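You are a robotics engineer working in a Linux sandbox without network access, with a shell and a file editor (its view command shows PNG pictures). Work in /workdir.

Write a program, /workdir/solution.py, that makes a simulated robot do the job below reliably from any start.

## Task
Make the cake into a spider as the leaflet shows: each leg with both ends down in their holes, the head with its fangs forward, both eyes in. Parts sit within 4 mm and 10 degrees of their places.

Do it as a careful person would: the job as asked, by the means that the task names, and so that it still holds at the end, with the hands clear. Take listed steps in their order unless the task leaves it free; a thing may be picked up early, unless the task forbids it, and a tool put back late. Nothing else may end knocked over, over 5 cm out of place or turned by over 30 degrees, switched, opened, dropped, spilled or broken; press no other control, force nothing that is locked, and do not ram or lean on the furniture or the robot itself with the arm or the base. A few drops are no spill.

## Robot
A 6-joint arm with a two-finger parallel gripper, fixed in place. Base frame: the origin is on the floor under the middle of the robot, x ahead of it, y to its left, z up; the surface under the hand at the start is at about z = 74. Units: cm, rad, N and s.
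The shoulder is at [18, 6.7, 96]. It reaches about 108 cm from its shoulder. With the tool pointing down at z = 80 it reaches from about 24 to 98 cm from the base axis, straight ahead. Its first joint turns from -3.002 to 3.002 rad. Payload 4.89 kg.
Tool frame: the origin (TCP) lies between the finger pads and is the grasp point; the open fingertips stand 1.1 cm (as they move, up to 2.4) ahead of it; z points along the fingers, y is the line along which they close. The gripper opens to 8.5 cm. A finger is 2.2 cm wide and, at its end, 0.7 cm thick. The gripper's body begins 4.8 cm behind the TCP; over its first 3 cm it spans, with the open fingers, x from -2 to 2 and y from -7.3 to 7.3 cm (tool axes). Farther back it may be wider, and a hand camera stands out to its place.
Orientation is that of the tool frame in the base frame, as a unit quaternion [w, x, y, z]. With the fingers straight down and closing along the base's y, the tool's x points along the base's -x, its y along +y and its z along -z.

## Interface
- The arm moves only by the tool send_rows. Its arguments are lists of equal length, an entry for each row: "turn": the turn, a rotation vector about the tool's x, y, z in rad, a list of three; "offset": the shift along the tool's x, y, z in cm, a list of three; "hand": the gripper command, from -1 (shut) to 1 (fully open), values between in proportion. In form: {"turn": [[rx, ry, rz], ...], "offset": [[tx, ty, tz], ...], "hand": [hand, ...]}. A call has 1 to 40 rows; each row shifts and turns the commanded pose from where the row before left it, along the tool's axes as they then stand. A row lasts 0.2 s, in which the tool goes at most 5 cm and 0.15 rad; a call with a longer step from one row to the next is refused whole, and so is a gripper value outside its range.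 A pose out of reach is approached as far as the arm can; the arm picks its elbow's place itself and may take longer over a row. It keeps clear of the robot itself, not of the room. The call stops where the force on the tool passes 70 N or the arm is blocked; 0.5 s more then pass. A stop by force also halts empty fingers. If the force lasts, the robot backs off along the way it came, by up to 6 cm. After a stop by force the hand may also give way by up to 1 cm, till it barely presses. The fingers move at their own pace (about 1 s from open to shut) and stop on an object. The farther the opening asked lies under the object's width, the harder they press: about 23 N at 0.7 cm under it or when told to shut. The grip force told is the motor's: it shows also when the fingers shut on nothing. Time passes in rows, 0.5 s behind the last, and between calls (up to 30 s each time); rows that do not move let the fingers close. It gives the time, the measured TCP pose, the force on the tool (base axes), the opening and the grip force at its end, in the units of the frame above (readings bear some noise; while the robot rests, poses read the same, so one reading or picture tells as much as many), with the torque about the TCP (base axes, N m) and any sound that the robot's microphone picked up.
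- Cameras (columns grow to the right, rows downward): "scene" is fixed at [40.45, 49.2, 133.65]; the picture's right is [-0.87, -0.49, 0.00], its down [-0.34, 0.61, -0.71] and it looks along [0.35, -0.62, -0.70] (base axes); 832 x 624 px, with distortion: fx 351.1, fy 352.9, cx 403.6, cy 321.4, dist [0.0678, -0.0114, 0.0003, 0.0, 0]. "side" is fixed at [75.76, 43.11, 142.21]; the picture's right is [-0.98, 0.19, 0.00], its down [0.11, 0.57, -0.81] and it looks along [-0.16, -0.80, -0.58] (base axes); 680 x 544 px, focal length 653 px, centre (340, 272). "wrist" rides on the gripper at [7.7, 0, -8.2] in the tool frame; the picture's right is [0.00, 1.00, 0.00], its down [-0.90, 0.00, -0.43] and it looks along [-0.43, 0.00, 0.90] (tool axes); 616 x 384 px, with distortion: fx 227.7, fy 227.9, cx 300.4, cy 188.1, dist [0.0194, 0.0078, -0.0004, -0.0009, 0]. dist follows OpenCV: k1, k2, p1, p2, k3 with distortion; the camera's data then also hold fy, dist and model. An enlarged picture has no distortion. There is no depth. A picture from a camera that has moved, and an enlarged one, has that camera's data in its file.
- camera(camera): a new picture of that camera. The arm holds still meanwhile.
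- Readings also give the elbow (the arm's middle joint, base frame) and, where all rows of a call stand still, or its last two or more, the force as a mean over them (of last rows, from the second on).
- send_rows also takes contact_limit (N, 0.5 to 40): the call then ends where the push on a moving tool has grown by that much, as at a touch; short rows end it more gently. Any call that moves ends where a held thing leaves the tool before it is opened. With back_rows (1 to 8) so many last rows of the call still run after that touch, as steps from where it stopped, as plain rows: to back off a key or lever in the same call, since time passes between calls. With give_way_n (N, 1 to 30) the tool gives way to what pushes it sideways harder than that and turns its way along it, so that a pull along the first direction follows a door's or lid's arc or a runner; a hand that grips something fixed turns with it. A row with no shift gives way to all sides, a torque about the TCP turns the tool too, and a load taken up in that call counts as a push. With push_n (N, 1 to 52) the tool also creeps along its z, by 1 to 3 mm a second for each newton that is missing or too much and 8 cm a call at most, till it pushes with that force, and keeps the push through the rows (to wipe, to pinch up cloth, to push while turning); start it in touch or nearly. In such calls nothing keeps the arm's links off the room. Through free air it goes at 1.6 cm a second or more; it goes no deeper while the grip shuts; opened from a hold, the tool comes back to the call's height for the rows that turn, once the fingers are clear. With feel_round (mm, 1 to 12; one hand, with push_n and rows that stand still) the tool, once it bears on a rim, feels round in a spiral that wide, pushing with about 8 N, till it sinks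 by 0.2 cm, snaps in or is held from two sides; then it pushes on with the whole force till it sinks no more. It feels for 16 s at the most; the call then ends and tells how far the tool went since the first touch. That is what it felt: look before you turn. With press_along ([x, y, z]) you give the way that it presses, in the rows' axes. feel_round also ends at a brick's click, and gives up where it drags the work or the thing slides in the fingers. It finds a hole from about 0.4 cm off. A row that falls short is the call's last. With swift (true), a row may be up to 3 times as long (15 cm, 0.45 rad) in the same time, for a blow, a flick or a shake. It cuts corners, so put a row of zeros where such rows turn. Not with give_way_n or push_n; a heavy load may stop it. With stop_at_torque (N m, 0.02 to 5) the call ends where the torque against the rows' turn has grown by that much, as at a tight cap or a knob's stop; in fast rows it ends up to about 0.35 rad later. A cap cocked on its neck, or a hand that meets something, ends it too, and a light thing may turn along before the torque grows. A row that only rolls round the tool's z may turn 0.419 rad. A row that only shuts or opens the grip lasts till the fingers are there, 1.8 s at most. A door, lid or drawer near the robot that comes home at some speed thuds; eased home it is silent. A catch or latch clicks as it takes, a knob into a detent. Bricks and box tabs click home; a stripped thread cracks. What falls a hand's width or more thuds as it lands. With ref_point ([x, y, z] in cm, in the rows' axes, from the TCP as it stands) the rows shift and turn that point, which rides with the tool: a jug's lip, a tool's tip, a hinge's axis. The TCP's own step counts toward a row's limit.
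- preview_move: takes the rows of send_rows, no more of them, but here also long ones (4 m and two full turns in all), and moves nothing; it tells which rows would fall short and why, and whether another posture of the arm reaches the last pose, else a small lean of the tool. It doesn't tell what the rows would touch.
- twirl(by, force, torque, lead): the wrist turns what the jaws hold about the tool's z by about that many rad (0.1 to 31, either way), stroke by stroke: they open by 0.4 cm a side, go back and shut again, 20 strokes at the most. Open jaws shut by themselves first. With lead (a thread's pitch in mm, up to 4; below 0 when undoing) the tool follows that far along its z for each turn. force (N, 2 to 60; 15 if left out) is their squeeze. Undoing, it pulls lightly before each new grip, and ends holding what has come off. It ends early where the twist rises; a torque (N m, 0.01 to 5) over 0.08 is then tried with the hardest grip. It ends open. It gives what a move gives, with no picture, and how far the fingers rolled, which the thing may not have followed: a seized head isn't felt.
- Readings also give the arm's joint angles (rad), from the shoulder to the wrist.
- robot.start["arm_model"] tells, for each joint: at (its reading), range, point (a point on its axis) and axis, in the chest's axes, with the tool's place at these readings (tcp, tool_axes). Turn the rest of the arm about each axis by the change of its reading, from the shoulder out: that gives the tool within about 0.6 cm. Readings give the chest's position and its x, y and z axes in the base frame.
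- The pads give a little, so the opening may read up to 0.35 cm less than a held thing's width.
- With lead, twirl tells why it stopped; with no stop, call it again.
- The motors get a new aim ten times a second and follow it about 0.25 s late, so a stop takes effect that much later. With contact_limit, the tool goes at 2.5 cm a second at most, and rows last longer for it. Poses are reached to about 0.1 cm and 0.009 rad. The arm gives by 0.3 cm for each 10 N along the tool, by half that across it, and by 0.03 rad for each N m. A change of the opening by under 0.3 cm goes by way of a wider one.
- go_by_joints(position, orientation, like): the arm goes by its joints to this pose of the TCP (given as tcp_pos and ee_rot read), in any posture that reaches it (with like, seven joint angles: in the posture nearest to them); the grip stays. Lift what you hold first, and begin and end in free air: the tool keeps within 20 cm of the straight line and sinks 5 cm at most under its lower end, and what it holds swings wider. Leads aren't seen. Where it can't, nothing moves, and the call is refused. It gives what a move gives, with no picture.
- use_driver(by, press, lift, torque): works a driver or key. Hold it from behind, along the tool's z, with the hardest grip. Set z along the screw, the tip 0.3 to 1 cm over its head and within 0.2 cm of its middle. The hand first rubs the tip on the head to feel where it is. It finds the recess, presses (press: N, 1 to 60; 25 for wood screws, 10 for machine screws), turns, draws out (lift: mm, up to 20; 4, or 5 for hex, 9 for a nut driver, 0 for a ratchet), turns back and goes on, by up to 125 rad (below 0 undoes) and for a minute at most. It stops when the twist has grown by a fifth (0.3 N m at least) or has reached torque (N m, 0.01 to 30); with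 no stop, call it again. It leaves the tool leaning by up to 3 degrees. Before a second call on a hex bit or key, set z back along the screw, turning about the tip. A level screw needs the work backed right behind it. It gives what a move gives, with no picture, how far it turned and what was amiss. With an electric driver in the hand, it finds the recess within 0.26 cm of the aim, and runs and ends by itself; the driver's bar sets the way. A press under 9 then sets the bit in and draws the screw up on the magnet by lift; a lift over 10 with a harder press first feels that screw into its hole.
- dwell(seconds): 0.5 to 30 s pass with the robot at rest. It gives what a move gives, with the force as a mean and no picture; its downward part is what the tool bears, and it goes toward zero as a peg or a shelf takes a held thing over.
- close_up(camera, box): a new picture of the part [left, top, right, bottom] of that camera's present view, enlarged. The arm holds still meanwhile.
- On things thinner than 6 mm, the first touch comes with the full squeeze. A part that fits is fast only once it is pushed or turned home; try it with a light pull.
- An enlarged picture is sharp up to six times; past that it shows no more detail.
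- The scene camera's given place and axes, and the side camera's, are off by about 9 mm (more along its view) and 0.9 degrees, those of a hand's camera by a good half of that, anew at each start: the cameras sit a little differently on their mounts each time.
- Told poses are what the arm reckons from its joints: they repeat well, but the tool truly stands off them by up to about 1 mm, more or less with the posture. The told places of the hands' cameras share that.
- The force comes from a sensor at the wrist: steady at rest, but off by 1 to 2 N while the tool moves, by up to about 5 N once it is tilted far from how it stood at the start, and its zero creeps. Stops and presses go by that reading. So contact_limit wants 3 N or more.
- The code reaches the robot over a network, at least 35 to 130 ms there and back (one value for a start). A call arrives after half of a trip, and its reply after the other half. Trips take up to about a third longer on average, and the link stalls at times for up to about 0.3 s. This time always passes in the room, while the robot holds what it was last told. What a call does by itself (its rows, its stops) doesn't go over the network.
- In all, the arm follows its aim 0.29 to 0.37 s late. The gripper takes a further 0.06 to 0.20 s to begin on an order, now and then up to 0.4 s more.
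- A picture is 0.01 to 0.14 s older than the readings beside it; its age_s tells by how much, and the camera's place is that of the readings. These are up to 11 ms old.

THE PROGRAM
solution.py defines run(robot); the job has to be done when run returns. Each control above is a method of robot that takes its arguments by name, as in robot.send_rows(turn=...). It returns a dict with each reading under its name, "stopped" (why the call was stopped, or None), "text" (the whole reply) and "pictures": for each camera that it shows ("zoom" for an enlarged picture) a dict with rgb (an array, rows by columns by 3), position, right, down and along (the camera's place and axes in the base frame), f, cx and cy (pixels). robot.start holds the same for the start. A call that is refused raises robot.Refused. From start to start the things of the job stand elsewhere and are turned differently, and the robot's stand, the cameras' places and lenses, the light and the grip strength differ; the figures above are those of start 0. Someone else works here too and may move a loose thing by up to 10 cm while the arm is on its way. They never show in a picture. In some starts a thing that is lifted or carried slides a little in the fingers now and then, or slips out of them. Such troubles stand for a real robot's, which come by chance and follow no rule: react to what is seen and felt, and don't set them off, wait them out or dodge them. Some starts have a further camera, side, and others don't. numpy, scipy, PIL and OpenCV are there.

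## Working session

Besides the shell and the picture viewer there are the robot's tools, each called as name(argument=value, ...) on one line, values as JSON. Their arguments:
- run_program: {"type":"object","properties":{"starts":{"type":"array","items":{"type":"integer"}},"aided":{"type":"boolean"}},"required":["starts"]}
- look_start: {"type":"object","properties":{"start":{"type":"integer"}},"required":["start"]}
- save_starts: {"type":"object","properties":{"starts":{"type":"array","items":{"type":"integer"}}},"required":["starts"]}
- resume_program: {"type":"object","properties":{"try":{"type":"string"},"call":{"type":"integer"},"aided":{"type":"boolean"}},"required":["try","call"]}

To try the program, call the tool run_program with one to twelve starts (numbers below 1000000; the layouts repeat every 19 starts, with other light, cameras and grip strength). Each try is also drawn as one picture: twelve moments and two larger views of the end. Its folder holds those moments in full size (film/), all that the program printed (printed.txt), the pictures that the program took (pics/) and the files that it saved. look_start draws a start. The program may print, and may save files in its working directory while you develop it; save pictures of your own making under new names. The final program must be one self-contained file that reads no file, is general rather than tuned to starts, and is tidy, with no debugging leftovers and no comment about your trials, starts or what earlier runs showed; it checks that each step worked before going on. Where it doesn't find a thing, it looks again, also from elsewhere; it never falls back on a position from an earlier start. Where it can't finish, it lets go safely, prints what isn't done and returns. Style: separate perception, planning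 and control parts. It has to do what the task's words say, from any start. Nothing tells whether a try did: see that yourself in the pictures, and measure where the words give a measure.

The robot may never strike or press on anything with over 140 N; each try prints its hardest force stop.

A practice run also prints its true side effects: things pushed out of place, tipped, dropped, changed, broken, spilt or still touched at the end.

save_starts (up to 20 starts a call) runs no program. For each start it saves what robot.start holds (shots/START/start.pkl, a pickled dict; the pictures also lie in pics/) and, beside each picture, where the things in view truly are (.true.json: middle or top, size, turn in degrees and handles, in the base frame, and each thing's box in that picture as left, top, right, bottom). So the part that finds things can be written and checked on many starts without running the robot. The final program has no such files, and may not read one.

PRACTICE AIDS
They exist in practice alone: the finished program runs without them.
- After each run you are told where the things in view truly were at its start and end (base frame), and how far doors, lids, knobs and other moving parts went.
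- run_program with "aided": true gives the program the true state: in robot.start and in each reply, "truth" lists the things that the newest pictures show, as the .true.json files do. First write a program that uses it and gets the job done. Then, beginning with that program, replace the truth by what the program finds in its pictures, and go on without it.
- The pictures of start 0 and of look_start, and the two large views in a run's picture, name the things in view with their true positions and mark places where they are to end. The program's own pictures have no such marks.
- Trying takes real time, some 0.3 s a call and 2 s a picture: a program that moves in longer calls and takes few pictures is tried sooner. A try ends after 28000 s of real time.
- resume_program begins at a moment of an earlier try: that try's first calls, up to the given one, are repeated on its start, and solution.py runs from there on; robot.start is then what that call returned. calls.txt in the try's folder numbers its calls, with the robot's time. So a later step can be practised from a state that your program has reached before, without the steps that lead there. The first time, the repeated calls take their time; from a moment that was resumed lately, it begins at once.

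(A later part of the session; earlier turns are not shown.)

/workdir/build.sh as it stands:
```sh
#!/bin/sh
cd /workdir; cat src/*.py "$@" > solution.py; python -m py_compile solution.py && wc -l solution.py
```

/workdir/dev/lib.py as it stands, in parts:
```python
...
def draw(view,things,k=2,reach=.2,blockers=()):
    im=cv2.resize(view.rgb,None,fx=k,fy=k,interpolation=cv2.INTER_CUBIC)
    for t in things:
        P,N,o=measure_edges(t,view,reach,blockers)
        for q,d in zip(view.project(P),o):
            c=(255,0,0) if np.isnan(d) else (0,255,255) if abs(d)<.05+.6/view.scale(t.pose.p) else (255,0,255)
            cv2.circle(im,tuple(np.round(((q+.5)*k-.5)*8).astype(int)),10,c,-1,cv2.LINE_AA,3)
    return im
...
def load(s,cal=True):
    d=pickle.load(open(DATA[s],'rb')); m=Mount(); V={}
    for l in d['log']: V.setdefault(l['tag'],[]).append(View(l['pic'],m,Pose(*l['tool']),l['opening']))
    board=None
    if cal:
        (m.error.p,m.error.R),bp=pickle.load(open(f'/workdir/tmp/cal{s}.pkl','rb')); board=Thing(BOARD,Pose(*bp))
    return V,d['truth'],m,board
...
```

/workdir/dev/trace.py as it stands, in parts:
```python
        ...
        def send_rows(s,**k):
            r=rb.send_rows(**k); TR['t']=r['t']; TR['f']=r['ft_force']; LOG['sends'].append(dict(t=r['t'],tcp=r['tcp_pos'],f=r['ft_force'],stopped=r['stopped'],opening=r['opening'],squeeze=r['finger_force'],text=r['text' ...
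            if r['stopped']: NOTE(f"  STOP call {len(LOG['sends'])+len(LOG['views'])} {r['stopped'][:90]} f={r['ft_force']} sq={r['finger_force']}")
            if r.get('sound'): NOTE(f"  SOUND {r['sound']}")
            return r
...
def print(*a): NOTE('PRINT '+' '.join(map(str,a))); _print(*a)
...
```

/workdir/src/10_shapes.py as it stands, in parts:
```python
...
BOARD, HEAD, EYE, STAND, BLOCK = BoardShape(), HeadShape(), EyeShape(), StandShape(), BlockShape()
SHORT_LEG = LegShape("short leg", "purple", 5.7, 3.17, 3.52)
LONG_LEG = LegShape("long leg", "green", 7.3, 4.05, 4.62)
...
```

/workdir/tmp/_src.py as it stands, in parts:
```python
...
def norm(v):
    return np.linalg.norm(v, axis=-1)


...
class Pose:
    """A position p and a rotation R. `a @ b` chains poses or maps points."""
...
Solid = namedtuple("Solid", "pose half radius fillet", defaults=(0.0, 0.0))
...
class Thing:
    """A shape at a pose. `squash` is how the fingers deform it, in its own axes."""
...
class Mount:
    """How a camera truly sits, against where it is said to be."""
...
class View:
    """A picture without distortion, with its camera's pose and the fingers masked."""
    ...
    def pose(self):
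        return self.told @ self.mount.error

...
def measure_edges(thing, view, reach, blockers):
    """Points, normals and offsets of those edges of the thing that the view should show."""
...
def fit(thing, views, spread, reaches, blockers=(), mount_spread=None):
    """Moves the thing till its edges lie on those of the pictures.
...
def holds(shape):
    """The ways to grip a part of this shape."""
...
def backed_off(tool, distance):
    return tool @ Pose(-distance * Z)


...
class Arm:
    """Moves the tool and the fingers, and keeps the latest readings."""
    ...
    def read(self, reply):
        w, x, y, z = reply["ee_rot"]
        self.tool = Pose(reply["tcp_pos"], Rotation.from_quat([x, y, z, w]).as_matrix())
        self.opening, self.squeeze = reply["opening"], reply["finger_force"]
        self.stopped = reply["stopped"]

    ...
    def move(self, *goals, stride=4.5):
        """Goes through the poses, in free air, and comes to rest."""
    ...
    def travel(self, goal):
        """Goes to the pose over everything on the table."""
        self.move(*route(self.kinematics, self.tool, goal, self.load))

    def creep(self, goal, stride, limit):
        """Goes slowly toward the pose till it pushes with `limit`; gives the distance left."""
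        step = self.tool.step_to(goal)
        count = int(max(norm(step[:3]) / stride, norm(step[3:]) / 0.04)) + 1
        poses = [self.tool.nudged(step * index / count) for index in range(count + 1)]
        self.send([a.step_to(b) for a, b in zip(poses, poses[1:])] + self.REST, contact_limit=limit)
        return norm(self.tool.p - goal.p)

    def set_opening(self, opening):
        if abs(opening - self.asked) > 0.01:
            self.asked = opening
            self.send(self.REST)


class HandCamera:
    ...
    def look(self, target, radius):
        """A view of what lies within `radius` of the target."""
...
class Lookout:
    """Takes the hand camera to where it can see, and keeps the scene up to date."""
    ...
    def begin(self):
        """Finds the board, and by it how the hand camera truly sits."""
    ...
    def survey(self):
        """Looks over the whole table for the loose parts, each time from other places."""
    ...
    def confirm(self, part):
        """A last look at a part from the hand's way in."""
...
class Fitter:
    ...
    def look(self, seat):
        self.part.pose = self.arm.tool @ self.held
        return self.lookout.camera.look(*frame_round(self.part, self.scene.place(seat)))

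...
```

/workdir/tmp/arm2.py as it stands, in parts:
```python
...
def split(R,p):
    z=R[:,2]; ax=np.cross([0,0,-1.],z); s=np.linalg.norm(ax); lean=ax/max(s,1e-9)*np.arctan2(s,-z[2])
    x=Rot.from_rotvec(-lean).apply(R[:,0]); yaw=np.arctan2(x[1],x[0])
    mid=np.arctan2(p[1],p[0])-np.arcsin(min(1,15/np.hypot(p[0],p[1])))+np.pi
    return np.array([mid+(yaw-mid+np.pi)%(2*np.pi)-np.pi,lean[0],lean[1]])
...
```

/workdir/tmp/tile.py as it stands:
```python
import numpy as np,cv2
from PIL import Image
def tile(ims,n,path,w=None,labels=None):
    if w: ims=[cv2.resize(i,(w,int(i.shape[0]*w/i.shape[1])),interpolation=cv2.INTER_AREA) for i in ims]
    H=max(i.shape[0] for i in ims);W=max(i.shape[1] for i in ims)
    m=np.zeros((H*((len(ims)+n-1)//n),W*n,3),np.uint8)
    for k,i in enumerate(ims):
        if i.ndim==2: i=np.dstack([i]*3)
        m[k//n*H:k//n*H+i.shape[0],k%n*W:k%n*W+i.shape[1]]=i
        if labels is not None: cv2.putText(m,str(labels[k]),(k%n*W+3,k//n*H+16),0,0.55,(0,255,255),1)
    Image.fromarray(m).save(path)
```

```bash
cd /workdir && cut -c1-170 runs/009_start1/trace.txt | sed -n '1,62p'; echo ...; grep -n "== head" runs/009_start1/trace.txt
```

```text
  fit find_board cake board v0 q=0.94 d=[ 0.28 -0.   -0.04] r=[0.  0.  0.7]
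  fit begin cake board v0 q=0.98 d=[ 0.04 -0.41 -0.01] r=[-0.   0.   0.3]
  fit spot_stand topper stand v6 q=1.00 d=[-0.1  -0.03 -0.01] r=[0. 0. 1.]
survey: short leg [ 46.8 -59.5  83.7] t0; short leg [ 40.4 -66.6  83.7] t0; short leg [84.9 -8.8 83.7] t0; short leg [ 77.4 -14.7  83.7] t0; long leg [ 43.  -62.5  84.8] 
== rear left short leg t=46.0 call=26 from [ 46.8 -59.5  83.7] lean=0 clear=0.45 drop=0.0
  opening 2.66 -> 2.6 sq=0.0 f=[-0.7, -0.8, 1.1]
  fit confirm short leg v13 q=0.80 d=[ 0.06  0.01 -0.  ] r=[0.2 0.  0.1]
  creep(0.5, 4) left=[-0.02  0.02  0.01] rot=0.2 f=[0.0, 0.1, 0.4] sq=0.0
  creep(0.3, 4) left=[-0.05  0.03 -0.05] rot=0.2 f=[-0.7, -0.5, 0.3] sq=0.1
  opening 2.06 -> 2.0 sq=0.0 f=[-0.6, -0.7, 0.5]
  opening 1.28 -> 1.4 sq=3.5 f=[-0.7, -0.3, 0.3]
  fit fit_in_hand short leg v14 q=0.97 d=[ 0.03 -0.02 -0.  ] r=[-0.3  0.3  0.2]
  fit watch_place cake board v14 q=1.00 d=[-0.    0.04  0.  ] r=[ 0.  0. -0.]
  creep(0.5, 4) left=[-0.01  0.01 -0.  ] rot=0.5 f=[0.5, -0.4, 0.5] sq=2.6
  fit fit_in_hand short leg v15 q=0.91 d=[-0.    0.02  0.  ] r=[ 0.2  0.  -0.3]
  fit watch_place cake board v15 q=0.99 d=[0.01 0.01 0.  ] r=[ 0. -0. -0.]
  creep(0.2, 4) left=[0.02 0.05 0.04] rot=0.4 f=[-0.2, -0.9, 0.7] sq=2.8
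  STOP call 40 stopped in row 10: the force on the tool changed by as much as was asked; the commanded po f=[0.5, -0.3, 0.9] sq=3.0
  creep(0.2, 3.0) left=[-0.04 -0.03  0.08] rot=0.4 f=[0.5, -0.3, 0.9] sq=3.0
  fit fit_in_hand short leg v16 q=0.82 d=[ 0.04 -0.01 -0.  ] r=[-0.4  0.4  0.5]
  opening 2.66 -> 2.65 sq=0.0 f=[0.6, -0.3, 0.2]
== front left short leg t=84.7 call=43 from [ 40.4 -66.6  83.7] lean=0 clear=0.41 drop=0.0
  opening 2.66 -> 2.65 sq=0.0 f=[-0.1, 0.1, -0.4]
  fit confirm short leg v17 q=0.84 d=[0.03 0.01 0.  ] r=[0.3 0.  0.4]
  creep(0.5, 4) left=[-0.01  0.06  0.  ] rot=0.3 f=[0.5, 0.1, 0.1] sq=0.0
  creep(0.3, 4) left=[ 0.02 -0.05 -0.05] rot=0.4 f=[0.0, 0.1, 0.8] sq=0.0
  opening 2.06 -> 2.05 sq=0.0 f=[0.0, 0.2, 0.3]
  opening 1.28 -> 1.45 sq=3.6 f=[0.1, -0.1, 0.6]
  fit fit_in_hand short leg v18 q=0.96 d=[ 0.04  0.01 -0.  ] r=[-0.6  0.4  0.2]
  fit watch_place cake board v18 q=0.88 d=[ 0.01  0.01 -0.  ] r=[-0.  0. -0.]
  creep(0.5, 4) left=[-0.02 -0.03  0.03] rot=0.5 f=[0.7, 0.1, 0.4] sq=3.3
  fit fit_in_hand short leg v19 q=0.95 d=[-0.   -0.01  0.  ] r=[-0.1 -0.   0.3]
  fit watch_place cake board v19 q=0.93 d=[0.01 0.01 0.  ] r=[ 0. -0.  0.]
  creep(0.2, 4) left=[-0.    0.1  -0.01] rot=0.4 f=[-0.1, 0.3, 0.0] sq=3.5
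  STOP call 56 stopped in row 10: the force on the tool changed by as much as was asked; the commanded po f=[0.3, 0.0, 0.5] sq=4.2
  creep(0.2, 3.0) left=[ 0.01 -0.04  0.06] rot=0.4 f=[0.3, 0.0, 0.5] sq=4.2
  fit fit_in_hand short leg v20 q=0.88 d=[0.   0.01 0.  ] r=[ 0.2  0.2 -0.2]
  opening 2.66 -> 2.65 sq=0.0 f=[-0.3, 0.0, 0.2]
== rear right short leg t=118.5 call=59 from [ 77.4 -14.7  83.7] lean=0 clear=0.45 drop=0.0
  opening 2.66 -> 2.65 sq=0.1 f=[0.1, 0.0, 0.0]
  fit confirm short leg v21 q=0.82 d=[0.02 0.04 0.  ] r=[0.  0.  0.2]
  creep(0.5, 4) left=[-0.05 -0.06  0.01] rot=0.3 f=[0.1, 0.3, -0.3] sq=0.0
  creep(0.3, 4) left=[ 0.03 -0.04 -0.04] rot=0.3 f=[-0.1, -0.5, 0.4] sq=0.1
  opening 2.06 -> 2.05 sq=0.0 f=[0.0, -0.2, 0.1]
  opening 1.28 -> 1.45 sq=2.6 f=[0.1, -0.4, 0.6]
  fit fit_in_hand short leg v22 q=0.92 d=[-0.08 -0.05  0.01] r=[-0.2  0.3  0.6]
  fit watch_place cake board v22 q=1.00 d=[-0.03  0.03  0.  ] r=[-0. -0. -0.]
  creep(0.5, 4) left=[0.03 0.01 0.01] rot=0.4 f=[0.0, -0.1, -0.8] sq=3.5
  fit fit_in_hand short leg v23 q=0.81 d=[0.01 0.   0.  ] r=[ 0.1 -0.1 -0.1]
  fit watch_place cake board v23 q=1.00 d=[0.   0.01 0.  ] r=[-0. -0.  0.]
  creep(0.2, 4) left=[0.03 0.05 0.07] rot=0.4 f=[-0.1, 0.0, -0.4] sq=2.6
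  STOP call 72 stopped in row 10: the force on the tool changed by as much as was asked; the commanded po f=[0.1, -0.7, 0.2] sq=3.2
  creep(0.2, 3.0) left=[-0.08  0.03  0.05] rot=0.1 f=[0.1, -0.7, 0.2] sq=3.2
  fit fit_in_hand short leg v24 q=0.77 d=[ 0.02 -0.01  0.  ] r=[-0.2  0.3  0.4]
  opening 2.66 -> 2.67 sq=0.0 f=[-0.1, 0.1, 0.0]
== front right short leg t=151.8 call=75 from [84.9 -8.8 83.7] lean=0 clear=0.41 drop=0.0
  opening 2.66 -> 2.67 sq=0.0 f=[-0.3, -0.6, -0.1]
  fit confirm short leg v25 q=0.83 d=[-0.01 -0.    0.  ] r=[-0.4  0.  -1.6]
  creep(0.5, 4) left=[-0.02  0.   -0.04] rot=0.3 f=[0.6, 0.0, 0.1] sq=0.1
  creep(0.3, 4) left=[-0.02  0.01 -0.03] rot=0.3 f=[0.3, -0.5, -0.1] sq=0.1
  opening 2.06 -> 2.08 sq=0.0 f=[-0.3, -0.2, 0.1]
  opening 1.28 -> 1.45 sq=3.7 f=[-0.4, 0.0, 0.1]
...
153:== head t=370.1 call=174 from [ 24.6 -49.9  76.6] lean=0 clear=0.45 drop=0.0
169:== head t=480.7 call=227 from [ 24.6 -49.9  76.6] lean=0 clear=0.45 drop=0.0
```

View /workdir/runs/009_start1/film.png

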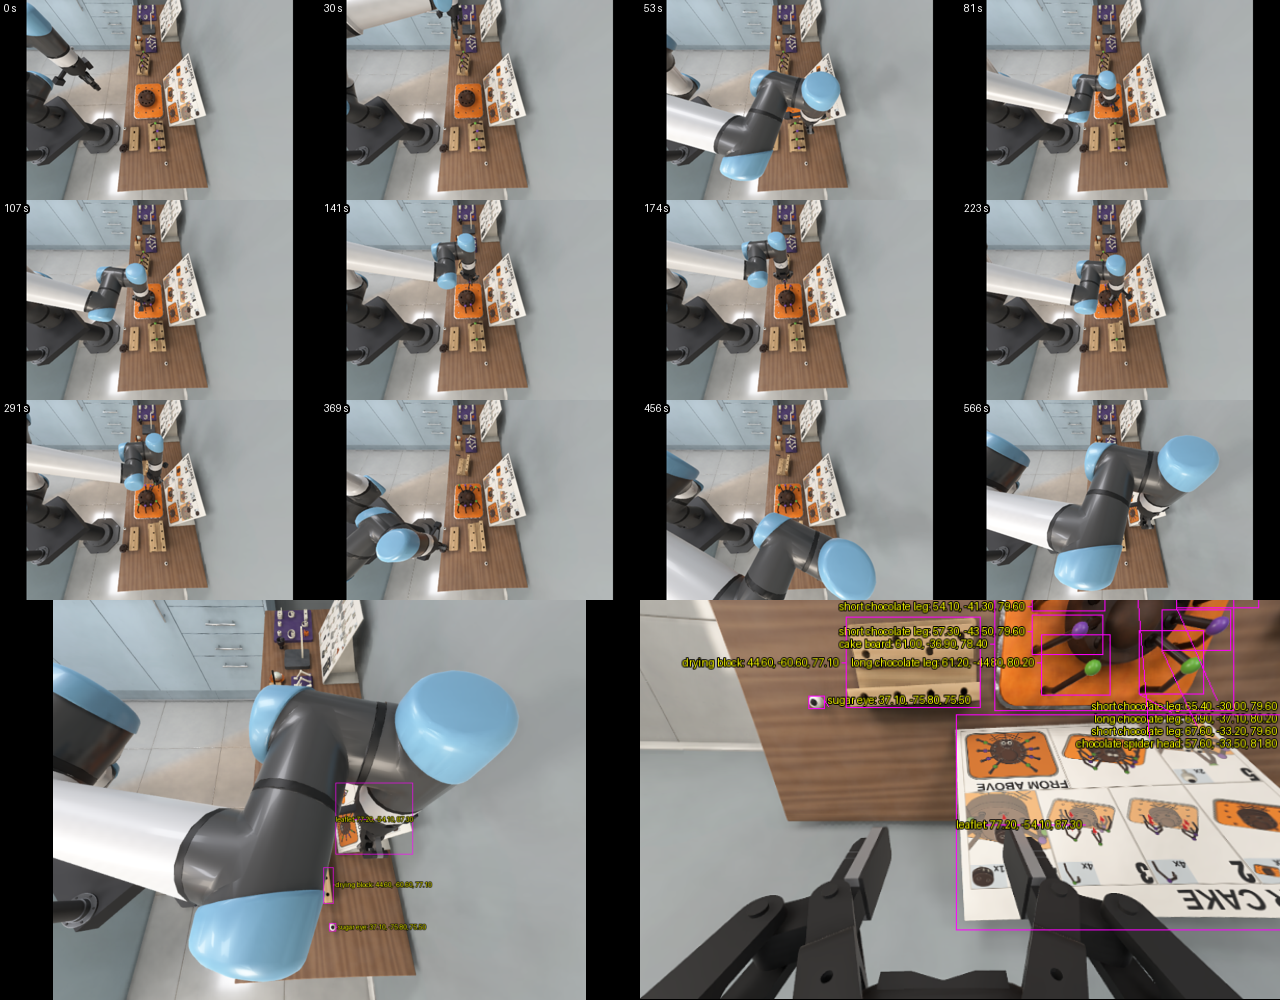

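```bash
cd /workdir && cut -c1-190 runs/009_start1/trace.txt | sed -n '136,200p'
```

```text
  fit fit_in_hand long leg v46 q=0.85 d=[ 0.02 -0.03  0.  ] r=[ 0.  -1.4 -0.3]
  fit watch_place cake board v46 q=0.92 d=[-0.02  0.    0.  ] r=[-0.  0. -0.]
  creep(0.2, 4) left=[-0.01  0.05  0.05] rot=0.5 f=[-0.1, -0.3, 0.1] sq=3.8
  STOP call 158 stopped in row 10: the force on the tool changed by as much as was asked; the commanded po f=[0.1, -0.1, 0.7] sq=2.8
  creep(0.2, 3.0) left=[-0.03  0.02  0.03] rot=0.4 f=[0.1, -0.1, 0.7] sq=2.8
  fit fit_in_hand long leg v47 q=0.77 d=[-0.08  0.03  0.01] r=[-0.3  0.1  0.6]
  opening 2.66 -> 2.67 sq=0.0 f=[0.3, -0.2, 0.8]
  fit review cake board v48 q=0.77 d=[ 0.01 -0.03 -0.01] r=[-0. -0.  0.]
  fit review short leg v48 q=0.91 d=[-0.01 -0.   -0.02] r=[ 0.6  0.  -0.7]
  fit review short leg v48 q=0.87 d=[ 0.01 -0.   -0.02] r=[ 0.   0.1 -0.1]
  fit review short leg v48 q=0.85 d=[-0.06 -0.04  0.06] r=[-0.2  0.   0.2]
  fit review short leg v48 q=0.86 d=[-0.11  0.02 -0.01] r=[-0.3 -0.3 -0.3]
  fit review long leg v48 q=0.96 d=[-0.06 -0.02 -0.06] r=[-0.3  0.2 -0.1]
  fit review long leg v48 q=0.96 d=[-0.08 -0.02 -0.02] r=[ 0.1  0.1 -0.3]
  fit review long leg v48 q=0.91 d=[-0.08 -0.07 -0.03] r=[0.4 0.2 0. ]
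  fit review long leg v48 q=0.94 d=[-0.09  0.04 -0.01] r=[-0.  -0.4 -0.4]
inspect: head [ 24.61 -49.9   76.65] t0
== head t=370.1 call=174 from [ 24.6 -49.9  76.6] lean=0 clear=0.45 drop=0.0
  opening 5.94 -> 5.95 sq=0.0 f=[0.7, 0.0, -0.5]
  fit confirm head v54 q=0.91 d=[ 0.02 -0.02  0.01] r=[ 0.1 -0.  -0.1]
  creep(0.5, 4) left=[ 0.01 -0.08  0.  ] rot=0.3 f=[-0.2, -0.9, -0.1] sq=0.1
  creep(0.3, 4) left=[-0.04  0.02 -0.1 ] rot=0.3 f=[0.3, -0.1, 0.2] sq=0.0
  opening 5.34 -> 5.35 sq=0.0 f=[0.3, -0.3, 0.3]
  opening 4.56 -> 4.65 sq=1.6 f=[0.3, -0.4, 0.7]
  STOP call 182 stopped in row 3: the held thing left the tool; the commanded pose is now the measured one f=[0.3, -0.8, 0.2] sq=4.5
PRINT head: the arm was stopped (stopped in row 3: the held thing left the tool; the commanded pose is now the measured one)
  opening 5.94 -> 5.95 sq=0.0 f=[0.0, -0.5, -0.2]
  fit spot_stand topper stand v55 q=1.00 d=[-0.1  -0.03 -0.01] r=[0. 0. 1.]
survey: head [ 74.6 -48.   80.4] t6; eye [ 37.  -75.9  76.1] t0; eye [ 78.  -17.6  80.1] t108 stand=True
PRINT head: no head where it was seen
  fit spot_stand topper stand v65 q=1.00 d=[-0.1  -0.03 -0.01] r=[-0. -0.  1.]
survey: head [ 24.7 -50.1  76.1] t77; eye [ 37.1 -75.9  76.1] t0; eye [ 33.1 -40.5  76.1] t0 stand=True
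inspect: head [ 24.58 -49.92  76.65] t0
== head t=480.7 call=227 from [ 24.6 -49.9  76.6] lean=0 clear=0.45 drop=0.0
  opening 5.94 -> 5.95 sq=0.1 f=[-0.2, -0.7, 0.0]
  fit confirm head v75 q=0.92 d=[0.   0.   0.01] r=[ 0.1 -0.   0.1]
  creep(0.5, 4) left=[ 0.03 -0.05  0.  ] rot=0.2 f=[0.5, -0.5, -0.1] sq=0.1
  creep(0.3, 4) left=[ 0.01 -0.04 -0.01] rot=0.4 f=[0.3, -0.5, 0.7] sq=0.0
  opening 5.34 -> 5.35 sq=0.0 f=[0.1, -0.6, 0.5]
  opening 4.56 -> 4.65 sq=1.7 f=[0.9, -0.6, 0.9]
  fit fit_in_hand head v76 q=0.67 d=[ 0.01  0.06 -0.01] r=[ 0.2  0.3 -0.2]
  fit watch_place cake board v76 q=0.77 d=[ 0.06  0.05 -0.  ] r=[-0.   0.  -0.1]
  creep(0.5, 4) left=[-0.01  0.01 -0.03] rot=0.4 f=[-0.4, -0.9, -0.4] sq=1.2
PRINT head: the head slipped out of the fingers
  opening 5.94 -> 6.0 sq=0.0 f=[-0.2, -0.7, 0.0]
  fit spot_stand topper stand v78 q=1.00 d=[-0.1  -0.04 -0.01] r=[ 0. -0.  1.]
survey: eye [ 37.  -75.9  76.1] t0; eye [ 33.1 -40.5  76.1] t0 stand=True
PRINT head: no head to take
  fit spot_stand topper stand v85 q=1.00 d=[-0.11 -0.   -0.01] r=[0. 0. 1.]
survey: eye [ 37.  -75.9  76.1] t0; eye [ 78.  -17.6  79.9] t96 stand=True
PRINT head: no head to take
PRINT Not done: head, left eye, right eye
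end t=565.6 cpu=23
```

```bash
cd /workdir && cut -c1-170 runs/009_start2/trace.txt | sed -n '1,36p'; grep -n "==\|PRINT" runs/009_start2/trace.txt | cut -c1-120
```

```text
  fit find_board cake board v0 q=1.00 d=[ 0.21 -0.08  0.  ] r=[0.  0.  1.1]
  fit begin cake board v0 q=0.98 d=[ 0.46 -0.12  0.07] r=[ 0.   0.1 -0.2]
  fit spot_stand topper stand v6 q=1.00 d=[-0.18  0.02  0.02] r=[-0.   0.   1.1]
survey: short leg [ 36.8 -50.3  83.8] t0; short leg [77.3 -5.9 83.8] t0; short leg [ 43.1 -43.1  83.8] t0; short leg [82.5  2.1 83.8] t0; long leg [ 39.3 -46.1  84.9] t0;
== rear left short leg t=46.4 call=26 from [ 43.1 -43.1  83.8] lean=0 clear=0.45 drop=0.0
  opening 2.66 -> 2.72 sq=0.0 f=[-0.4, -0.1, -0.1]
  fit confirm short leg v13 q=0.84 d=[ 0.01 -0.06 -0.  ] r=[-0.2  0.   0.1]
  creep(0.5, 4) left=[-0.02 -0.06  0.02] rot=0.3 f=[0.1, 0.3, 0.1] sq=0.1
  creep(0.3, 4) left=[ 0.05  0.01 -0.05] rot=0.3 f=[-0.2, -0.3, 0.5] sq=0.1
  opening 2.06 -> 2.11 sq=0.0 f=[-0.1, 0.1, 0.5]
  STOP call 33 stopped in row 2: the held thing left the tool; the commanded pose is now the measured one f=[0.0, -0.3, 0.5] sq=3.4
  opening 1.28 -> 1.48 sq=3.4 f=[0.0, -0.3, 0.5]
  STOP call 34 stopped in row 8: the held thing left the tool; the commanded pose is now the measured one f=[0.5, -0.1, 0.0] sq=0.1
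PRINT rear left short leg: the arm was stopped (stopped in row 8: the held thing left the tool; the commanded pose is now the measured one)
  opening 2.66 -> 2.65 sq=0.1 f=[0.2, -0.1, -0.2]
  fit spot_stand topper stand v14 q=1.00 d=[-0.21 -0.01  0.  ] r=[0.  0.  0.9]
survey: short leg [ 36.8 -50.3  83.8] t0; short leg [77.3 -6.  83.8] t0; short leg [82.6  2.1 83.8] t0; short leg [ 43.  -43.   83.8] t0; long leg [ 45.6 -38.9  84.9] t0;
== rear left short leg t=92.6 call=50 from [ 43.  -43.   83.8] lean=0 clear=0.45 drop=0.0
  opening 2.66 -> 2.65 sq=0.1 f=[-0.2, 0.2, -0.3]
  fit confirm short leg v21 q=0.49 d=[-0.01  0.   -0.  ] r=[ 0.1 -0.   0.2]
PRINT rear left short leg: the short leg is no longer where it was
  fit spot_stand topper stand v22 q=1.00 d=[ 0.02 -0.18  0.01] r=[0. 0. 1.]
survey: short leg [77.3 -6.  83.8] t0; short leg [ 36.8 -50.3  83.8] t0; short leg [82.6  2.1 83.8] t0; short leg [ 43.  -43.1  83.8] t0; long leg [ 39.3 -46.1  84.9] t0;
== rear left short leg t=124.2 call=67 from [ 43.  -43.1  83.8] lean=0 clear=0.45 drop=0.0
  opening 2.66 -> 2.65 sq=0.2 f=[-0.6, -0.1, -0.4]
  fit confirm short leg v29 q=0.57 d=[ 0.04 -0.02 -0.  ] r=[ 0.2 -0.  -0.1]
  creep(0.5, 4) left=[-0.05 -0.01 -0.06] rot=0.2 f=[0.2, 0.1, 0.4] sq=0.0
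  creep(0.3, 4) left=[-0.01  0.03  0.02] rot=0.4 f=[-0.1, -0.2, 0.6] sq=0.0
  opening 2.06 -> 2.04 sq=0.0 f=[0.1, 0.0, 0.1]
  opening 1.28 -> 1.27 sq=0.9 f=[0.4, -0.3, 0.3]
PRINT rear left short leg: the fingers missed the short leg
  fit spot_stand topper stand v30 q=1.00 d=[ 0.03 -0.19  0.02] r=[-0.  0.  1.]
survey: short leg [ 36.8 -50.4  83.8] t0; short leg [77.4 -6.  83.8] t0; long leg [ 39.3 -46.2  84.9] t0; long leg [ 46.3 -38.1  84.8] t8; long leg [79.2 -1.4 84.9] t0; l
== rear left short leg t=163.6 call=88 from [ 36.8 -50.4  83.8] lean=0 clear=0.45 drop=0.0
  opening 2.66 -> 2.67 sq=0.2 f=[-0.2, -0.4, 0.1]
  fit confirm short leg v37 q=0.83 d=[ 0.01 -0.06  0.  ] r=[-0.1  0.   0.1]
5:== rear left short leg t=46.4 call=26 from [ 43.1 -43.1  83.8] lean=0 clear=0.45 drop=0.0
14:PRINT rear left short leg: the arm was stopped (stopped in row 8: the held thing left the tool; the commanded pose is
18:== rear left short leg t=92.6 call=50 from [ 43.  -43.   83.8] lean=0 clear=0.45 drop=0.0
21:PRINT rear left short leg: the short leg is no longer where it was
24:== rear left short leg t=124.2 call=67 from [ 43.  -43.1  83.8] lean=0 clear=0.45 drop=0.0
31:PRINT rear left short leg: the fingers missed the short leg
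34:== rear left short leg t=163.6 call=88 from [ 36.8 -50.4  83.8] lean=0 clear=0.45 drop=0.0
51:== front left short leg t=200.5 call=105 from [77.4 -6.  83.8] lean=0 clear=0.41 drop=0.0
68:PRINT rear right short leg: no short leg to take
72:== rear right short leg t=279.1 call=143 from [82.6  2.1 83.8] lean=0 clear=0.45 drop=0.0
89:PRINT front right short leg: no short leg to take
93:PRINT front right short leg: no short leg to take
97:PRINT front right short leg: no short leg to take
101:PRINT front right short leg: no short leg to take
105:PRINT front right short leg: no short leg to take
109:== rear left long leg t=572.8 call=276 from [ 46.3 -38.1  84.9] lean=0 clear=0.45 drop=0.0
126:== front left long leg t=608.5 call=292 from [ 39.3 -46.1  84.9] lean=0 clear=0.45 drop=0.0
143:== rear right long leg t=661.4 call=315 from [79.2 -1.4 84.9] lean=0 clear=0.45 drop=0.0
159:== front right long leg t=698.5 call=331 from [84.5  6.6 84.9] lean=0 clear=0.45 drop=0.0
215:PRINT front right long leg: the long leg is not seen in the fingers
220:== front right long leg t=814.8 call=400 from [ 61.6 -13.7  86.1] lean=0 clear=0.45 drop=0.0
285:PRINT front right long leg: the long leg is not seen in the fingers
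290:PRINT front right long leg: no long leg to take
294:PRINT front right long leg: no long leg to take
298:PRINT front right long leg: no long leg to take
302:== head t=1077.9 call=542 from [ 37.1 -63.2  76.8] lean=0 clear=0.45 drop=0.0
326:PRINT left eye: no eye where it was seen
331:== left eye t=1216.3 call=602 from [ 26.7 -35.   76.2] lean=0 clear=0.37 drop=0.0
349:PRINT right eye: no eye to take
353:PRINT right eye: no eye to take
357:PRINT right eye: no eye to take
361:PRINT right eye: no eye to take
365:PRINT right eye: no eye to take
366:PRINT Not done: front right short leg, front right long leg, right eye
```

```bash
cd /workdir && cat >> dev/lib.py <<'EOF'
from PIL import Image
SHAPES={s.name:s for s in (BOARD,HEAD,EYE,STAND,SHORT_LEG,LONG_LEG)}
class Run:
    def __init__(s,name):
        s.dir=glob.glob(f'/workdir/runs/{name}')[0]; s.log=pickle.load(open(s.dir+'/log.pkl','rb')); s.files=sorted(glob.glob(s.dir+'/pics/*_zoom.png'),key=lambda f:int(os.path.basename(f).split('_')[0]))
        s.mount=Mount(); m=[f for f in s.log['fits'] if f['who']=='begin']; s.mount.error=Pose(*(m or s.log['fits'])[-1]['mount']); s.fits=s.log['fits']
    def view(s,i):
        d=s.log['views'][i]; v=View({**d['pic'],'rgb':np.array(Image.open(s.files[i]).convert('RGB'))},s.mount,Pose(*d['tool']),d['opening']); v.tool=Pose(*d['tool']); v.truth=d['truth']; v.opening=d['opening']; return v
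    def thing(s,f,key='pose'): return Thing(SHAPES[f['shape']],Pose(*f[key]),f['squash'])
    def blockers(s,f): return [Solid(Pose(p,R),h,r,fl) for p,R,h,r,fl in f['blockers']]
    def show(s,i,k=1):
        v=s.view(i); im=cv2.resize(v.rgb,None,fx=k,fy=k,interpolation=cv2.INTER_CUBIC); base=im.copy()
        for f in s.fits:
            if i in f['views'] and f['who']!='spot_stand':
                d=draw(v,[s.thing(f)],k,f['reaches'][-1],s.blockers(f)); m=(d!=base).any(2); im[m]=d[m]
        return im
    def sheet(s,idx,path='/workdir/tmp/a.png',n=3,k=1,marks=True,w=None):
        tile([s.show(i,k) if marks else s.view(i).rgb for i in idx],n,path,w=w,labels=idx)
EOF
python - <<'EOF'
exec(open('/workdir/dev/lib.py').read())
r=Run('009_start2'); print(len(r.files),len(r.log['views']))
r.sheet([13,21,29,37,38,39],marks=False)
for i in (13,21,29,30,31,33): print(i,[ {k:v for k,v in t.items() if k not in('box',)} for t in r.log['views'][i]['truth'] if 'leg' in t['name'] and norm(np.array(t['centre'][:2])-[44,-43])<7])
EOF
sed -n 159,219p runs/009_start2/trace.txt | cut -c1-150
```

```text
275 275
13 [{'name': 'long chocolate leg', 'centre': [46.0, -39.2, 80.2], 'size': [8.7, 1.7, 10.7], 'yaw': 139.0, 'tilt': 0, 'foot_top_z': [74.8, 85.6]}, {'name': 'short chocolate leg', 'centre': [43.4, -43.3, 79.6], 'size': [7.1, 1.7, 9.6], 'yaw': 139.0, 'tilt': 0, 'foot_top_z': [74.8, 84.5]}, {'name': 'long chocolate leg', 'centre': [39.7, -46.4, 80.2], 'size': [8.7, 1.7, 10.7], 'yaw': 139.0, 'tilt': 0, 'foot_top_z': [74.8, 85.6]}]
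21 [{'name': 'long chocolate leg', 'centre': [46.0, -39.2, 80.2], 'size': [8.7, 1.7, 10.7], 'yaw': 139.0, 'tilt': 0, 'foot_top_z': [74.8, 85.6]}, {'name': 'short chocolate leg', 'centre': [43.4, -43.3, 79.6], 'size': [7.1, 1.7, 9.6], 'yaw': 139.0, 'tilt': 1, 'foot_top_z': [74.8, 84.5]}, {'name': 'long chocolate leg', 'centre': [39.7, -46.4, 80.2], 'size': [8.7, 1.7, 10.7], 'yaw': 139.0, 'tilt': 0, 'foot_top_z': [74.8, 85.6]}]
29 [{'name': 'long chocolate leg', 'centre': [46.0, -39.2, 80.2], 'size': [8.7, 1.7, 10.7], 'yaw': 139.0, 'tilt': 0, 'foot_top_z': [74.8, 85.6]}, {'name': 'short chocolate leg', 'centre': [43.4, -43.3, 79.6], 'size': [7.1, 1.7, 9.6], 'yaw': 139.0, 'tilt': 1, 'foot_top_z': [74.8, 84.5]}, {'name': 'long chocolate leg', 'centre': [39.7, -46.4, 80.2], 'size': [8.7, 1.7, 10.7], 'yaw': 139.0, 'tilt': 0, 'foot_top_z': [74.8, 85.6]}]
30 [{'name': 'long chocolate leg', 'centre': [46.2, -38.9, 80.2], 'size': [8.7, 1.7, 10.7], 'yaw': 134.0, 'tilt': 8, 'foot_top_z': [74.7, 85.7]}, {'name': 'long chocolate leg', 'centre': [39.7, -46.4, 80.2], 'size': [8.7, 1.7, 10.7], 'yaw': 139.0, 'tilt': 0, 'foot_top_z': [74.8, 85.6]}]
31 [{'name': 'long chocolate leg', 'centre': [46.2, -38.9, 80.2], 'size': [8.7, 1.7, 10.7], 'yaw': 134.0, 'tilt': 8, 'foot_top_z': [74.7, 85.7]}, {'name': 'long chocolate leg', 'centre': [39.7, -46.4, 80.2], 'size': [8.7, 1.7, 10.7], 'yaw': 139.0, 'tilt': 0, 'foot_top_z': [74.8, 85.6]}]
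33 [{'name': 'long chocolate leg', 'centre': [46.2, -38.9, 80.2], 'size': [8.7, 1.7, 10.7], 'yaw': 134.0, 'tilt': 8, 'foot_top_z': [74.7, 85.7]}, {'name': 'long chocolate leg', 'centre': [39.7, -46.4, 80.2], 'size': [8.7, 1.7, 10.7], 'yaw': 139.0, 'tilt': 0, 'foot_top_z': [74.8, 85.6]}]
== front right long leg t=698.5 call=331 from [84.5  6.6 84.9] lean=0 clear=0.45 drop=0.0
  opening 2.66 -> 2.67 sq=0.1 f=[0.4, -0.2, -0.8]
  fit confirm long leg v127 q=0.85 d=[ 0.04 -0.01 -0.  ] r=[-0.3  0.   0.2]
  creep(0.5, 4) left=[-0.07 -0.    0.03] rot=0.1 f=[0.7, 0.0, -0.3] sq=0.1
  creep(0.3, 4) left=[ 0.06  0.05 -0.03] rot=0.4 f=[0.1, 0.0, 0.2] sq=0.2
  opening 2.06 -> 2.09 sq=0.1 f=[0.4, 0.1, 0.3]
  opening 1.28 -> 1.48 sq=2.7 f=[0.3, 0.1, 0.3]
  fit fit_in_hand long leg v128 q=0.99 d=[ 0.02 -0.03 -0.  ] r=[ 0.9  0.3 -0.2]
  fit watch_place cake board v128 q=0.92 d=[ 0.04 -0.01  0.  ] r=[-0.  0.  0.]
  creep(0.5, 4) left=[-0.06 -0.05 -0.01] rot=0.4 f=[0.2, 0.5, -0.4] sq=2.7
  fit fit_in_hand long leg v129 q=0.87 d=[ 0.04 -0.02  0.  ] r=[-0.1 -2.2  0.1]
  fit watch_place cake board v129 q=0.95 d=[ 0.   -0.02  0.  ] r=[-0.  0. -0.]
  creep(0.2, 4) left=[0.06 0.01 0.03] rot=0.3 f=[0.5, 0.1, -0.3] sq=2.8
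  STOP call 344 stopped in row 4: the force on the tool changed by as much as was asked; the commanded pos f=[0.4, 0.3, -0.6] sq=2.8
  creep(0.2, 3.0) left=[0.08 0.03 1.17] rot=0.3 f=[0.4, 0.3, -0.6] sq=2.8
  STOP call 345 stopped in row 4: the force on the tool changed by as much as was asked; the commanded pos f=[0.9, 0.9, -0.6] sq=2.7
  creep(0.1, 3.0) left=[0.01 0.02 1.03] rot=0.4 f=[0.9, 0.9, -0.6] sq=2.7
  fit fit_in_hand long leg v130 q=0.83 d=[-0.01 -0.01  0.01] r=[ 0.9 -1.9 -0.8]
  creep(0.5, 4) left=[-0.04 -0.01 -0.03] rot=0.3 f=[0.8, 0.3, -0.5] sq=3.3
  fit fit_in_hand long leg v131 q=0.80 d=[-0.04  0.01  0.02] r=[-0.1 -2.6 -0.5]
  fit watch_place cake board v131 q=0.89 d=[-0.04  0.01  0.  ] r=[-0.  0.  0.]
  creep(0.2, 4) left=[0.06 0.02 0.03] rot=0.2 f=[0.4, 0.2, 0.1] sq=3.3
  STOP call 351 stopped in row 4: the force on the tool changed by as much as was asked; the commanded pos f=[0.8, 1.1, -0.2] sq=3.3
  creep(0.2, 3.0) left=[ 0.04 -0.01  1.18] rot=0.2 f=[0.8, 1.1, -0.2] sq=3.3
  STOP call 352 stopped in row 5: the force on the tool changed by as much as was asked; the commanded pos f=[0.7, 0.7, -0.4] sq=2.9
  creep(0.1, 3.0) left=[ 0.07 -0.06  1.06] rot=0.2 f=[0.7, 0.7, -0.4] sq=2.9
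  fit fit_in_hand long leg v132 q=0.82 d=[-0.13 -0.01  0.03] r=[ 0.9 -2.2 -0.4]
  creep(0.5, 4) left=[-0.04 -0.02 -0.06] rot=0.5 f=[0.1, 1.1, 0.0] sq=3.5
  fit fit_in_hand long leg v133 q=0.77 d=[-0.04  0.02  0.  ] r=[-0.2  1.6 -0.5]
  fit watch_place cake board v133 q=0.82 d=[ 0.01 -0.02  0.  ] r=[ 0.  -0.   0.1]
  creep(0.2, 4) left=[0.04 0.02 0.05] rot=0.2 f=[0.7, 0.4, -0.5] sq=2.8
  STOP call 358 stopped in row 5: the force on the tool changed by as much as was asked; the commanded pos f=[0.4, 0.5, -0.2] sq=2.9
  creep(0.2, 3.0) left=[ 0.09 -0.01  1.08] rot=0.2 f=[0.4, 0.5, -0.2] sq=2.9
  STOP call 359 stopped in row 4: the force on the tool changed by as much as was asked; the commanded pos f=[0.2, 0.4, -0.1] sq=2.2
  creep(0.1, 3.0) left=[ 0.1  -0.03  0.99] rot=0.2 f=[0.2, 0.4, -0.1] sq=2.2
  fit fit_in_hand long leg v134 q=0.76 d=[-0.07 -0.01  0.02] r=[ 1.  -2.7 -0.3]
  creep(0.5, 4) left=[-0.1  -0.02 -0.02] rot=0.3 f=[1.0, 0.4, -0.1] sq=2.7
  fit fit_in_hand long leg v135 q=0.67 d=[-0.02 -0.03  0.01] r=[-0.  -0.2 -0.4]
  fit watch_place cake board v135 q=0.87 d=[-0.01 -0.    0.  ] r=[-0.  0. -0.]
  creep(0.2, 4) left=[0.05 0.04 0.03] rot=0.3 f=[0.0, 0.6, -0.4] sq=2.4
  STOP call 365 stopped in row 5: the force on the tool changed by as much as was asked; the commanded pos f=[0.9, 0.8, -0.1] sq=2.3
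  creep(0.2, 3.0) left=[0.04 0.04 1.04] rot=0.3 f=[0.9, 0.8, -0.1] sq=2.3
  STOP call 366 stopped in row 5: the force on the tool changed by as much as was asked; the commanded pos f=[0.3, 1.0, 0.2] sq=3.1
  creep(0.1, 3.0) left=[0.06 0.01 1.  ] rot=0.3 f=[0.3, 1.0, 0.2] sq=3.1
  fit fit_in_hand long leg v136 q=0.72 d=[-0.09 -0.    0.02] r=[ 1.  -0.9 -0.6]
  creep(0.5, 4) left=[-0.04  0.01  0.07] rot=0.5 f=[0.6, 0.3, -0.2] sq=2.4
  fit fit_in_hand long leg v137 q=0.72 d=[-0.    0.01  0.02] r=[ 0.2 -3.1 -0.4]
  fit watch_place cake board v137 q=0.88 d=[-0.    0.01  0.  ] r=[-0.  0.  0.]
  creep(0.2, 4) left=[ 0.03 -0.04 -0.01] rot=0.3 f=[1.0, 1.2, 0.0] sq=2.4
  STOP call 372 stopped in row 4: the force on the tool changed by as much as was asked; the commanded pos f=[0.5, 1.4, -0.3] sq=2.5
  creep(0.2, 3.0) left=[0.01 0.05 1.12] rot=0.3 f=[0.5, 1.4, -0.3] sq=2.5
  STOP call 373 stopped in row 5: the force on the tool changed by as much as was asked; the commanded pos f=[0.4, 0.8, -0.8] sq=2.5
  creep(0.1, 3.0) left=[0.   0.03 1.  ] rot=0.4 f=[0.4, 0.8, -0.8] sq=2.5
  fit fit_in_hand long leg v138 q=0.67 d=[-0.07 -0.03  0.03] r=[ 0.4 -2.5  0. ]
  creep(0.5, 4) left=[ 0.06  0.01 -0.04] rot=0.2 f=[0.3, 0.8, -0.5] sq=3.1
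  fit fit_in_hand long leg v139 q=0.48 d=[-0.1   0.02  0.02] r=[ 0.6 -0.5 -0. ]
PRINT front right long leg: the long leg is not seen in the fingers
  opening 2.66 -> 2.67 sq=0.1 f=[0.3, 0.8, -0.1]
  fit spot_stand topper stand v140 q=1.00 d=[ 0.01 -0.19  0.01] r=[0. 0. 1.]
survey: short leg [ 54.9 -57.5  74.8] t88; long leg [ 61.6 -13.7  86.1] t8; head [ 37.1 -63.2  76.8] t0; eye [ 26.7 -35.   76.2] t0; eye [ 46.1 -54.7 
inspect: long leg [ 61.65 -13.66  86.06] t7
```

View /workdir/tmp/a.png

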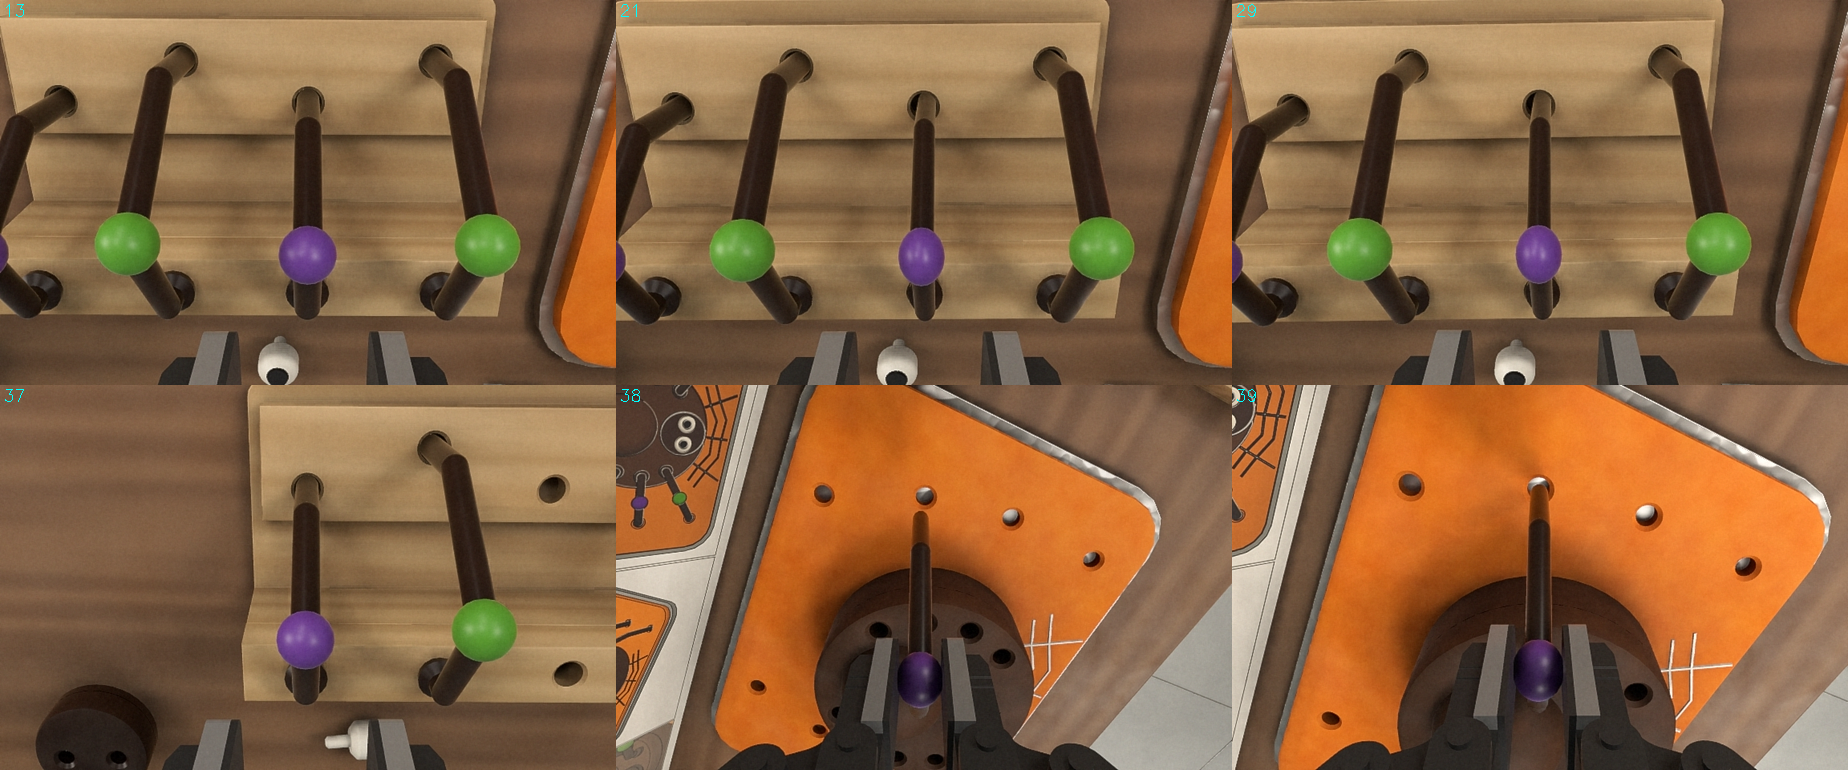

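```bash
cd /workdir && sed -n 26,36p runs/009_start2/calls.txt; python - <<'EOF'
exec(open('/workdir/dev/lib.py').read())
r=Run('009_start2')
for s in r.log['sends'][12:24]: print(s)
EOF
cat > dev/x_grip.py <<'EOF'

def run(robot):
    np.set_printoptions(suppress=True,linewidth=200)
    arm=Arm(robot); lk=Lookout(robot,arm); sc=lk.begin(); lk.survey()
    def rows(hands,off=None,**k):
        n=len(hands); r=robot.send_rows(offset=off or [[0,0,0]]*n,turn=[[0,0,0]]*n,hand=[2*h/8.52-1 for h in hands],**k); t0=TR[0]; TR[0]=r['t']; arm.read(r); arm.asked=hands[-1]
        if r['stopped'] and not TR[1]: print('\nTEXT',r['text'][:600]); TR[1]=1
        return f"{r['opening']}/{r['finger_force']}/{r['t']-t0:.1f}s"+('STOP'+r['stopped'][14:18] if r['stopped'] else '')
    TR=[0,0]
    def width(part):
        v=lk.camera.look(part.pose.p,2.0); best=None
        for k in np.arange(.7,1.03,.02):
            t=Thing(part.shape,part.pose,np.diag([1,k,1])); fit(t,[v],[.2,.2,.03,.001,.001,.001],(.3,.15)); P,N,o=measure_edges(t,v,.2,[]); e=np.nanmean(np.minimum(abs(o[:28]),.1))
            if best is None or e<best[0]: best=(e,k)
        return round(best[1],2)
    P={'A':lambda:[rows([2.06]*2),rows([1.28]*2)],'B':lambda:[rows([1.74]),rows([1.30])],'C':lambda:[rows([2.0]),rows(list(np.linspace(1.9,1.3,7)))],'D':lambda:[rows([2.0]),rows([1.63]),rows([1.3])]}
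    legs=[p for p in sc.loose if isinstance(p.shape,LegShape)]; legs.sort(key=lambda p:p.pose.p[0])
    for part,name in zip(legs,'BCADABCD'):
        hold=holds(part.shape)[0]; arm.set_opening(2.66); arm.travel(backed_off(part.pose@hold.tool,6)); lk.confirm(part); g=part.pose@hold.tool
        print('\n',name,part.shape.name,part.pose.p.round(1),'width',width(part))
        for k in range(4):
            arm.creep(backed_off(g,2),.5,4); arm.creep(g,.3,4); out=P[name](); w=arm.asked
            out+=['rest',rows([w]),'up',rows([w]*5,[[0,0,-.12]]*4+[[0,0,0]]),rows([w]),'down']
            arm.creep(g,.2,3); out+=[str(arm.squeeze),rows([2.66])]; arm.move(backed_off(g,6)); print('   ',*out,'width',width(part))
EOF
./build.sh dev/x_grip.py
```

```text
26 46.5 s close_up
27 53.8 s send_rows
28 56.0 s send_rows
29 56.1 s close_up
30 59.1 s send_rows
31 61.6 s send_rows
32 63.0 s send_rows
33 65.0 s send_rows
34 67.2 s send_rows
35 68.7 s send_rows
36 71.1 s send_rows
{'t': 46.4, 'tcp': [51.34, -47.09, 102.98], 'f': [-0.3, 0.2, -0.3], 'stopped': None, 'opening': 8.53, 'squeeze': 0.0, 'text': ''}
{'t': 53.8, 'tcp': [51.34, -47.1, 102.98], 'f': [-0.4, -0.1, -0.1], 'stopped': None, 'opening': 2.72, 'squeeze': 0.0, 'text': ''}
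{'t': 56.0, 'tcp': [43.04, -43.13, 91.19], 'f': [0.3, 0.3, 0.8], 'stopped': None, 'opening': 2.72, 'squeeze': 0.1, 'text': ''}
{'t': 59.1, 'tcp': [43.12, -43.13, 87.16], 'f': [0.1, 0.3, 0.1], 'stopped': None, 'opening': 2.72, 'squeeze': 0.1, 'text': ''}
{'t': 61.6, 'tcp': [43.19, -43.05, 85.09], 'f': [-0.2, -0.3, 0.5], 'stopped': None, 'opening': 2.72, 'squeeze': 0.1, 'text': ''}
{'t': 63.0, 'tcp': [43.18, -43.04, 85.09], 'f': [-0.1, 0.1, 0.5], 'stopped': None, 'opening': 2.11, 'squeeze': 0.0, 'text': ''}
{'t': 65.0, 'tcp': [43.19, -43.04, 85.1], 'f': [0.0, -0.3, 0.5], 'stopped': 'stopped in row 2: the held thing left the tool; the commanded pose is now the measured one', 'opening': 1.48, 'squeeze': 3.4, 'text': ''}
{'t': 67.2, 'tcp': [43.2, -43.02, 87.44], 'f': [0.5, -0.1, 0.0], 'stopped': 'stopped in row 8: the held thing left the tool; the commanded pose is now the measured one', 'opening': 1.25, 'squeeze': 0.1, 'text': ''}
{'t': 68.7, 'tcp': [43.2, -43.02, 87.43], 'f': [0.2, -0.1, -0.2], 'stopped': None, 'opening': 2.65, 'squeeze': 0.1, 'text': ''}
{'t': 71.1, 'tcp': [43.17, -42.98, 93.43], 'f': [0.1, 0.7, -0.2], 'stopped': None, 'opening': 2.65, 'squeeze': 0.1, 'text': ''}
{'t': 76.5, 'tcp': [84.19, 2.86, 102.9], 'f': [0.4, -0.2, -0.1], 'stopped': None, 'opening': 2.65, 'squeeze': 0.1, 'text': ''}
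{'t': 78.9, 'tcp': [71.36, -9.74, 102.96], 'f': [-0.1, 0.9, -0.1], 'stopped': None, 'opening': 2.65, 'squeeze': 0.1, 'text': ''}
1436 solution.py
```

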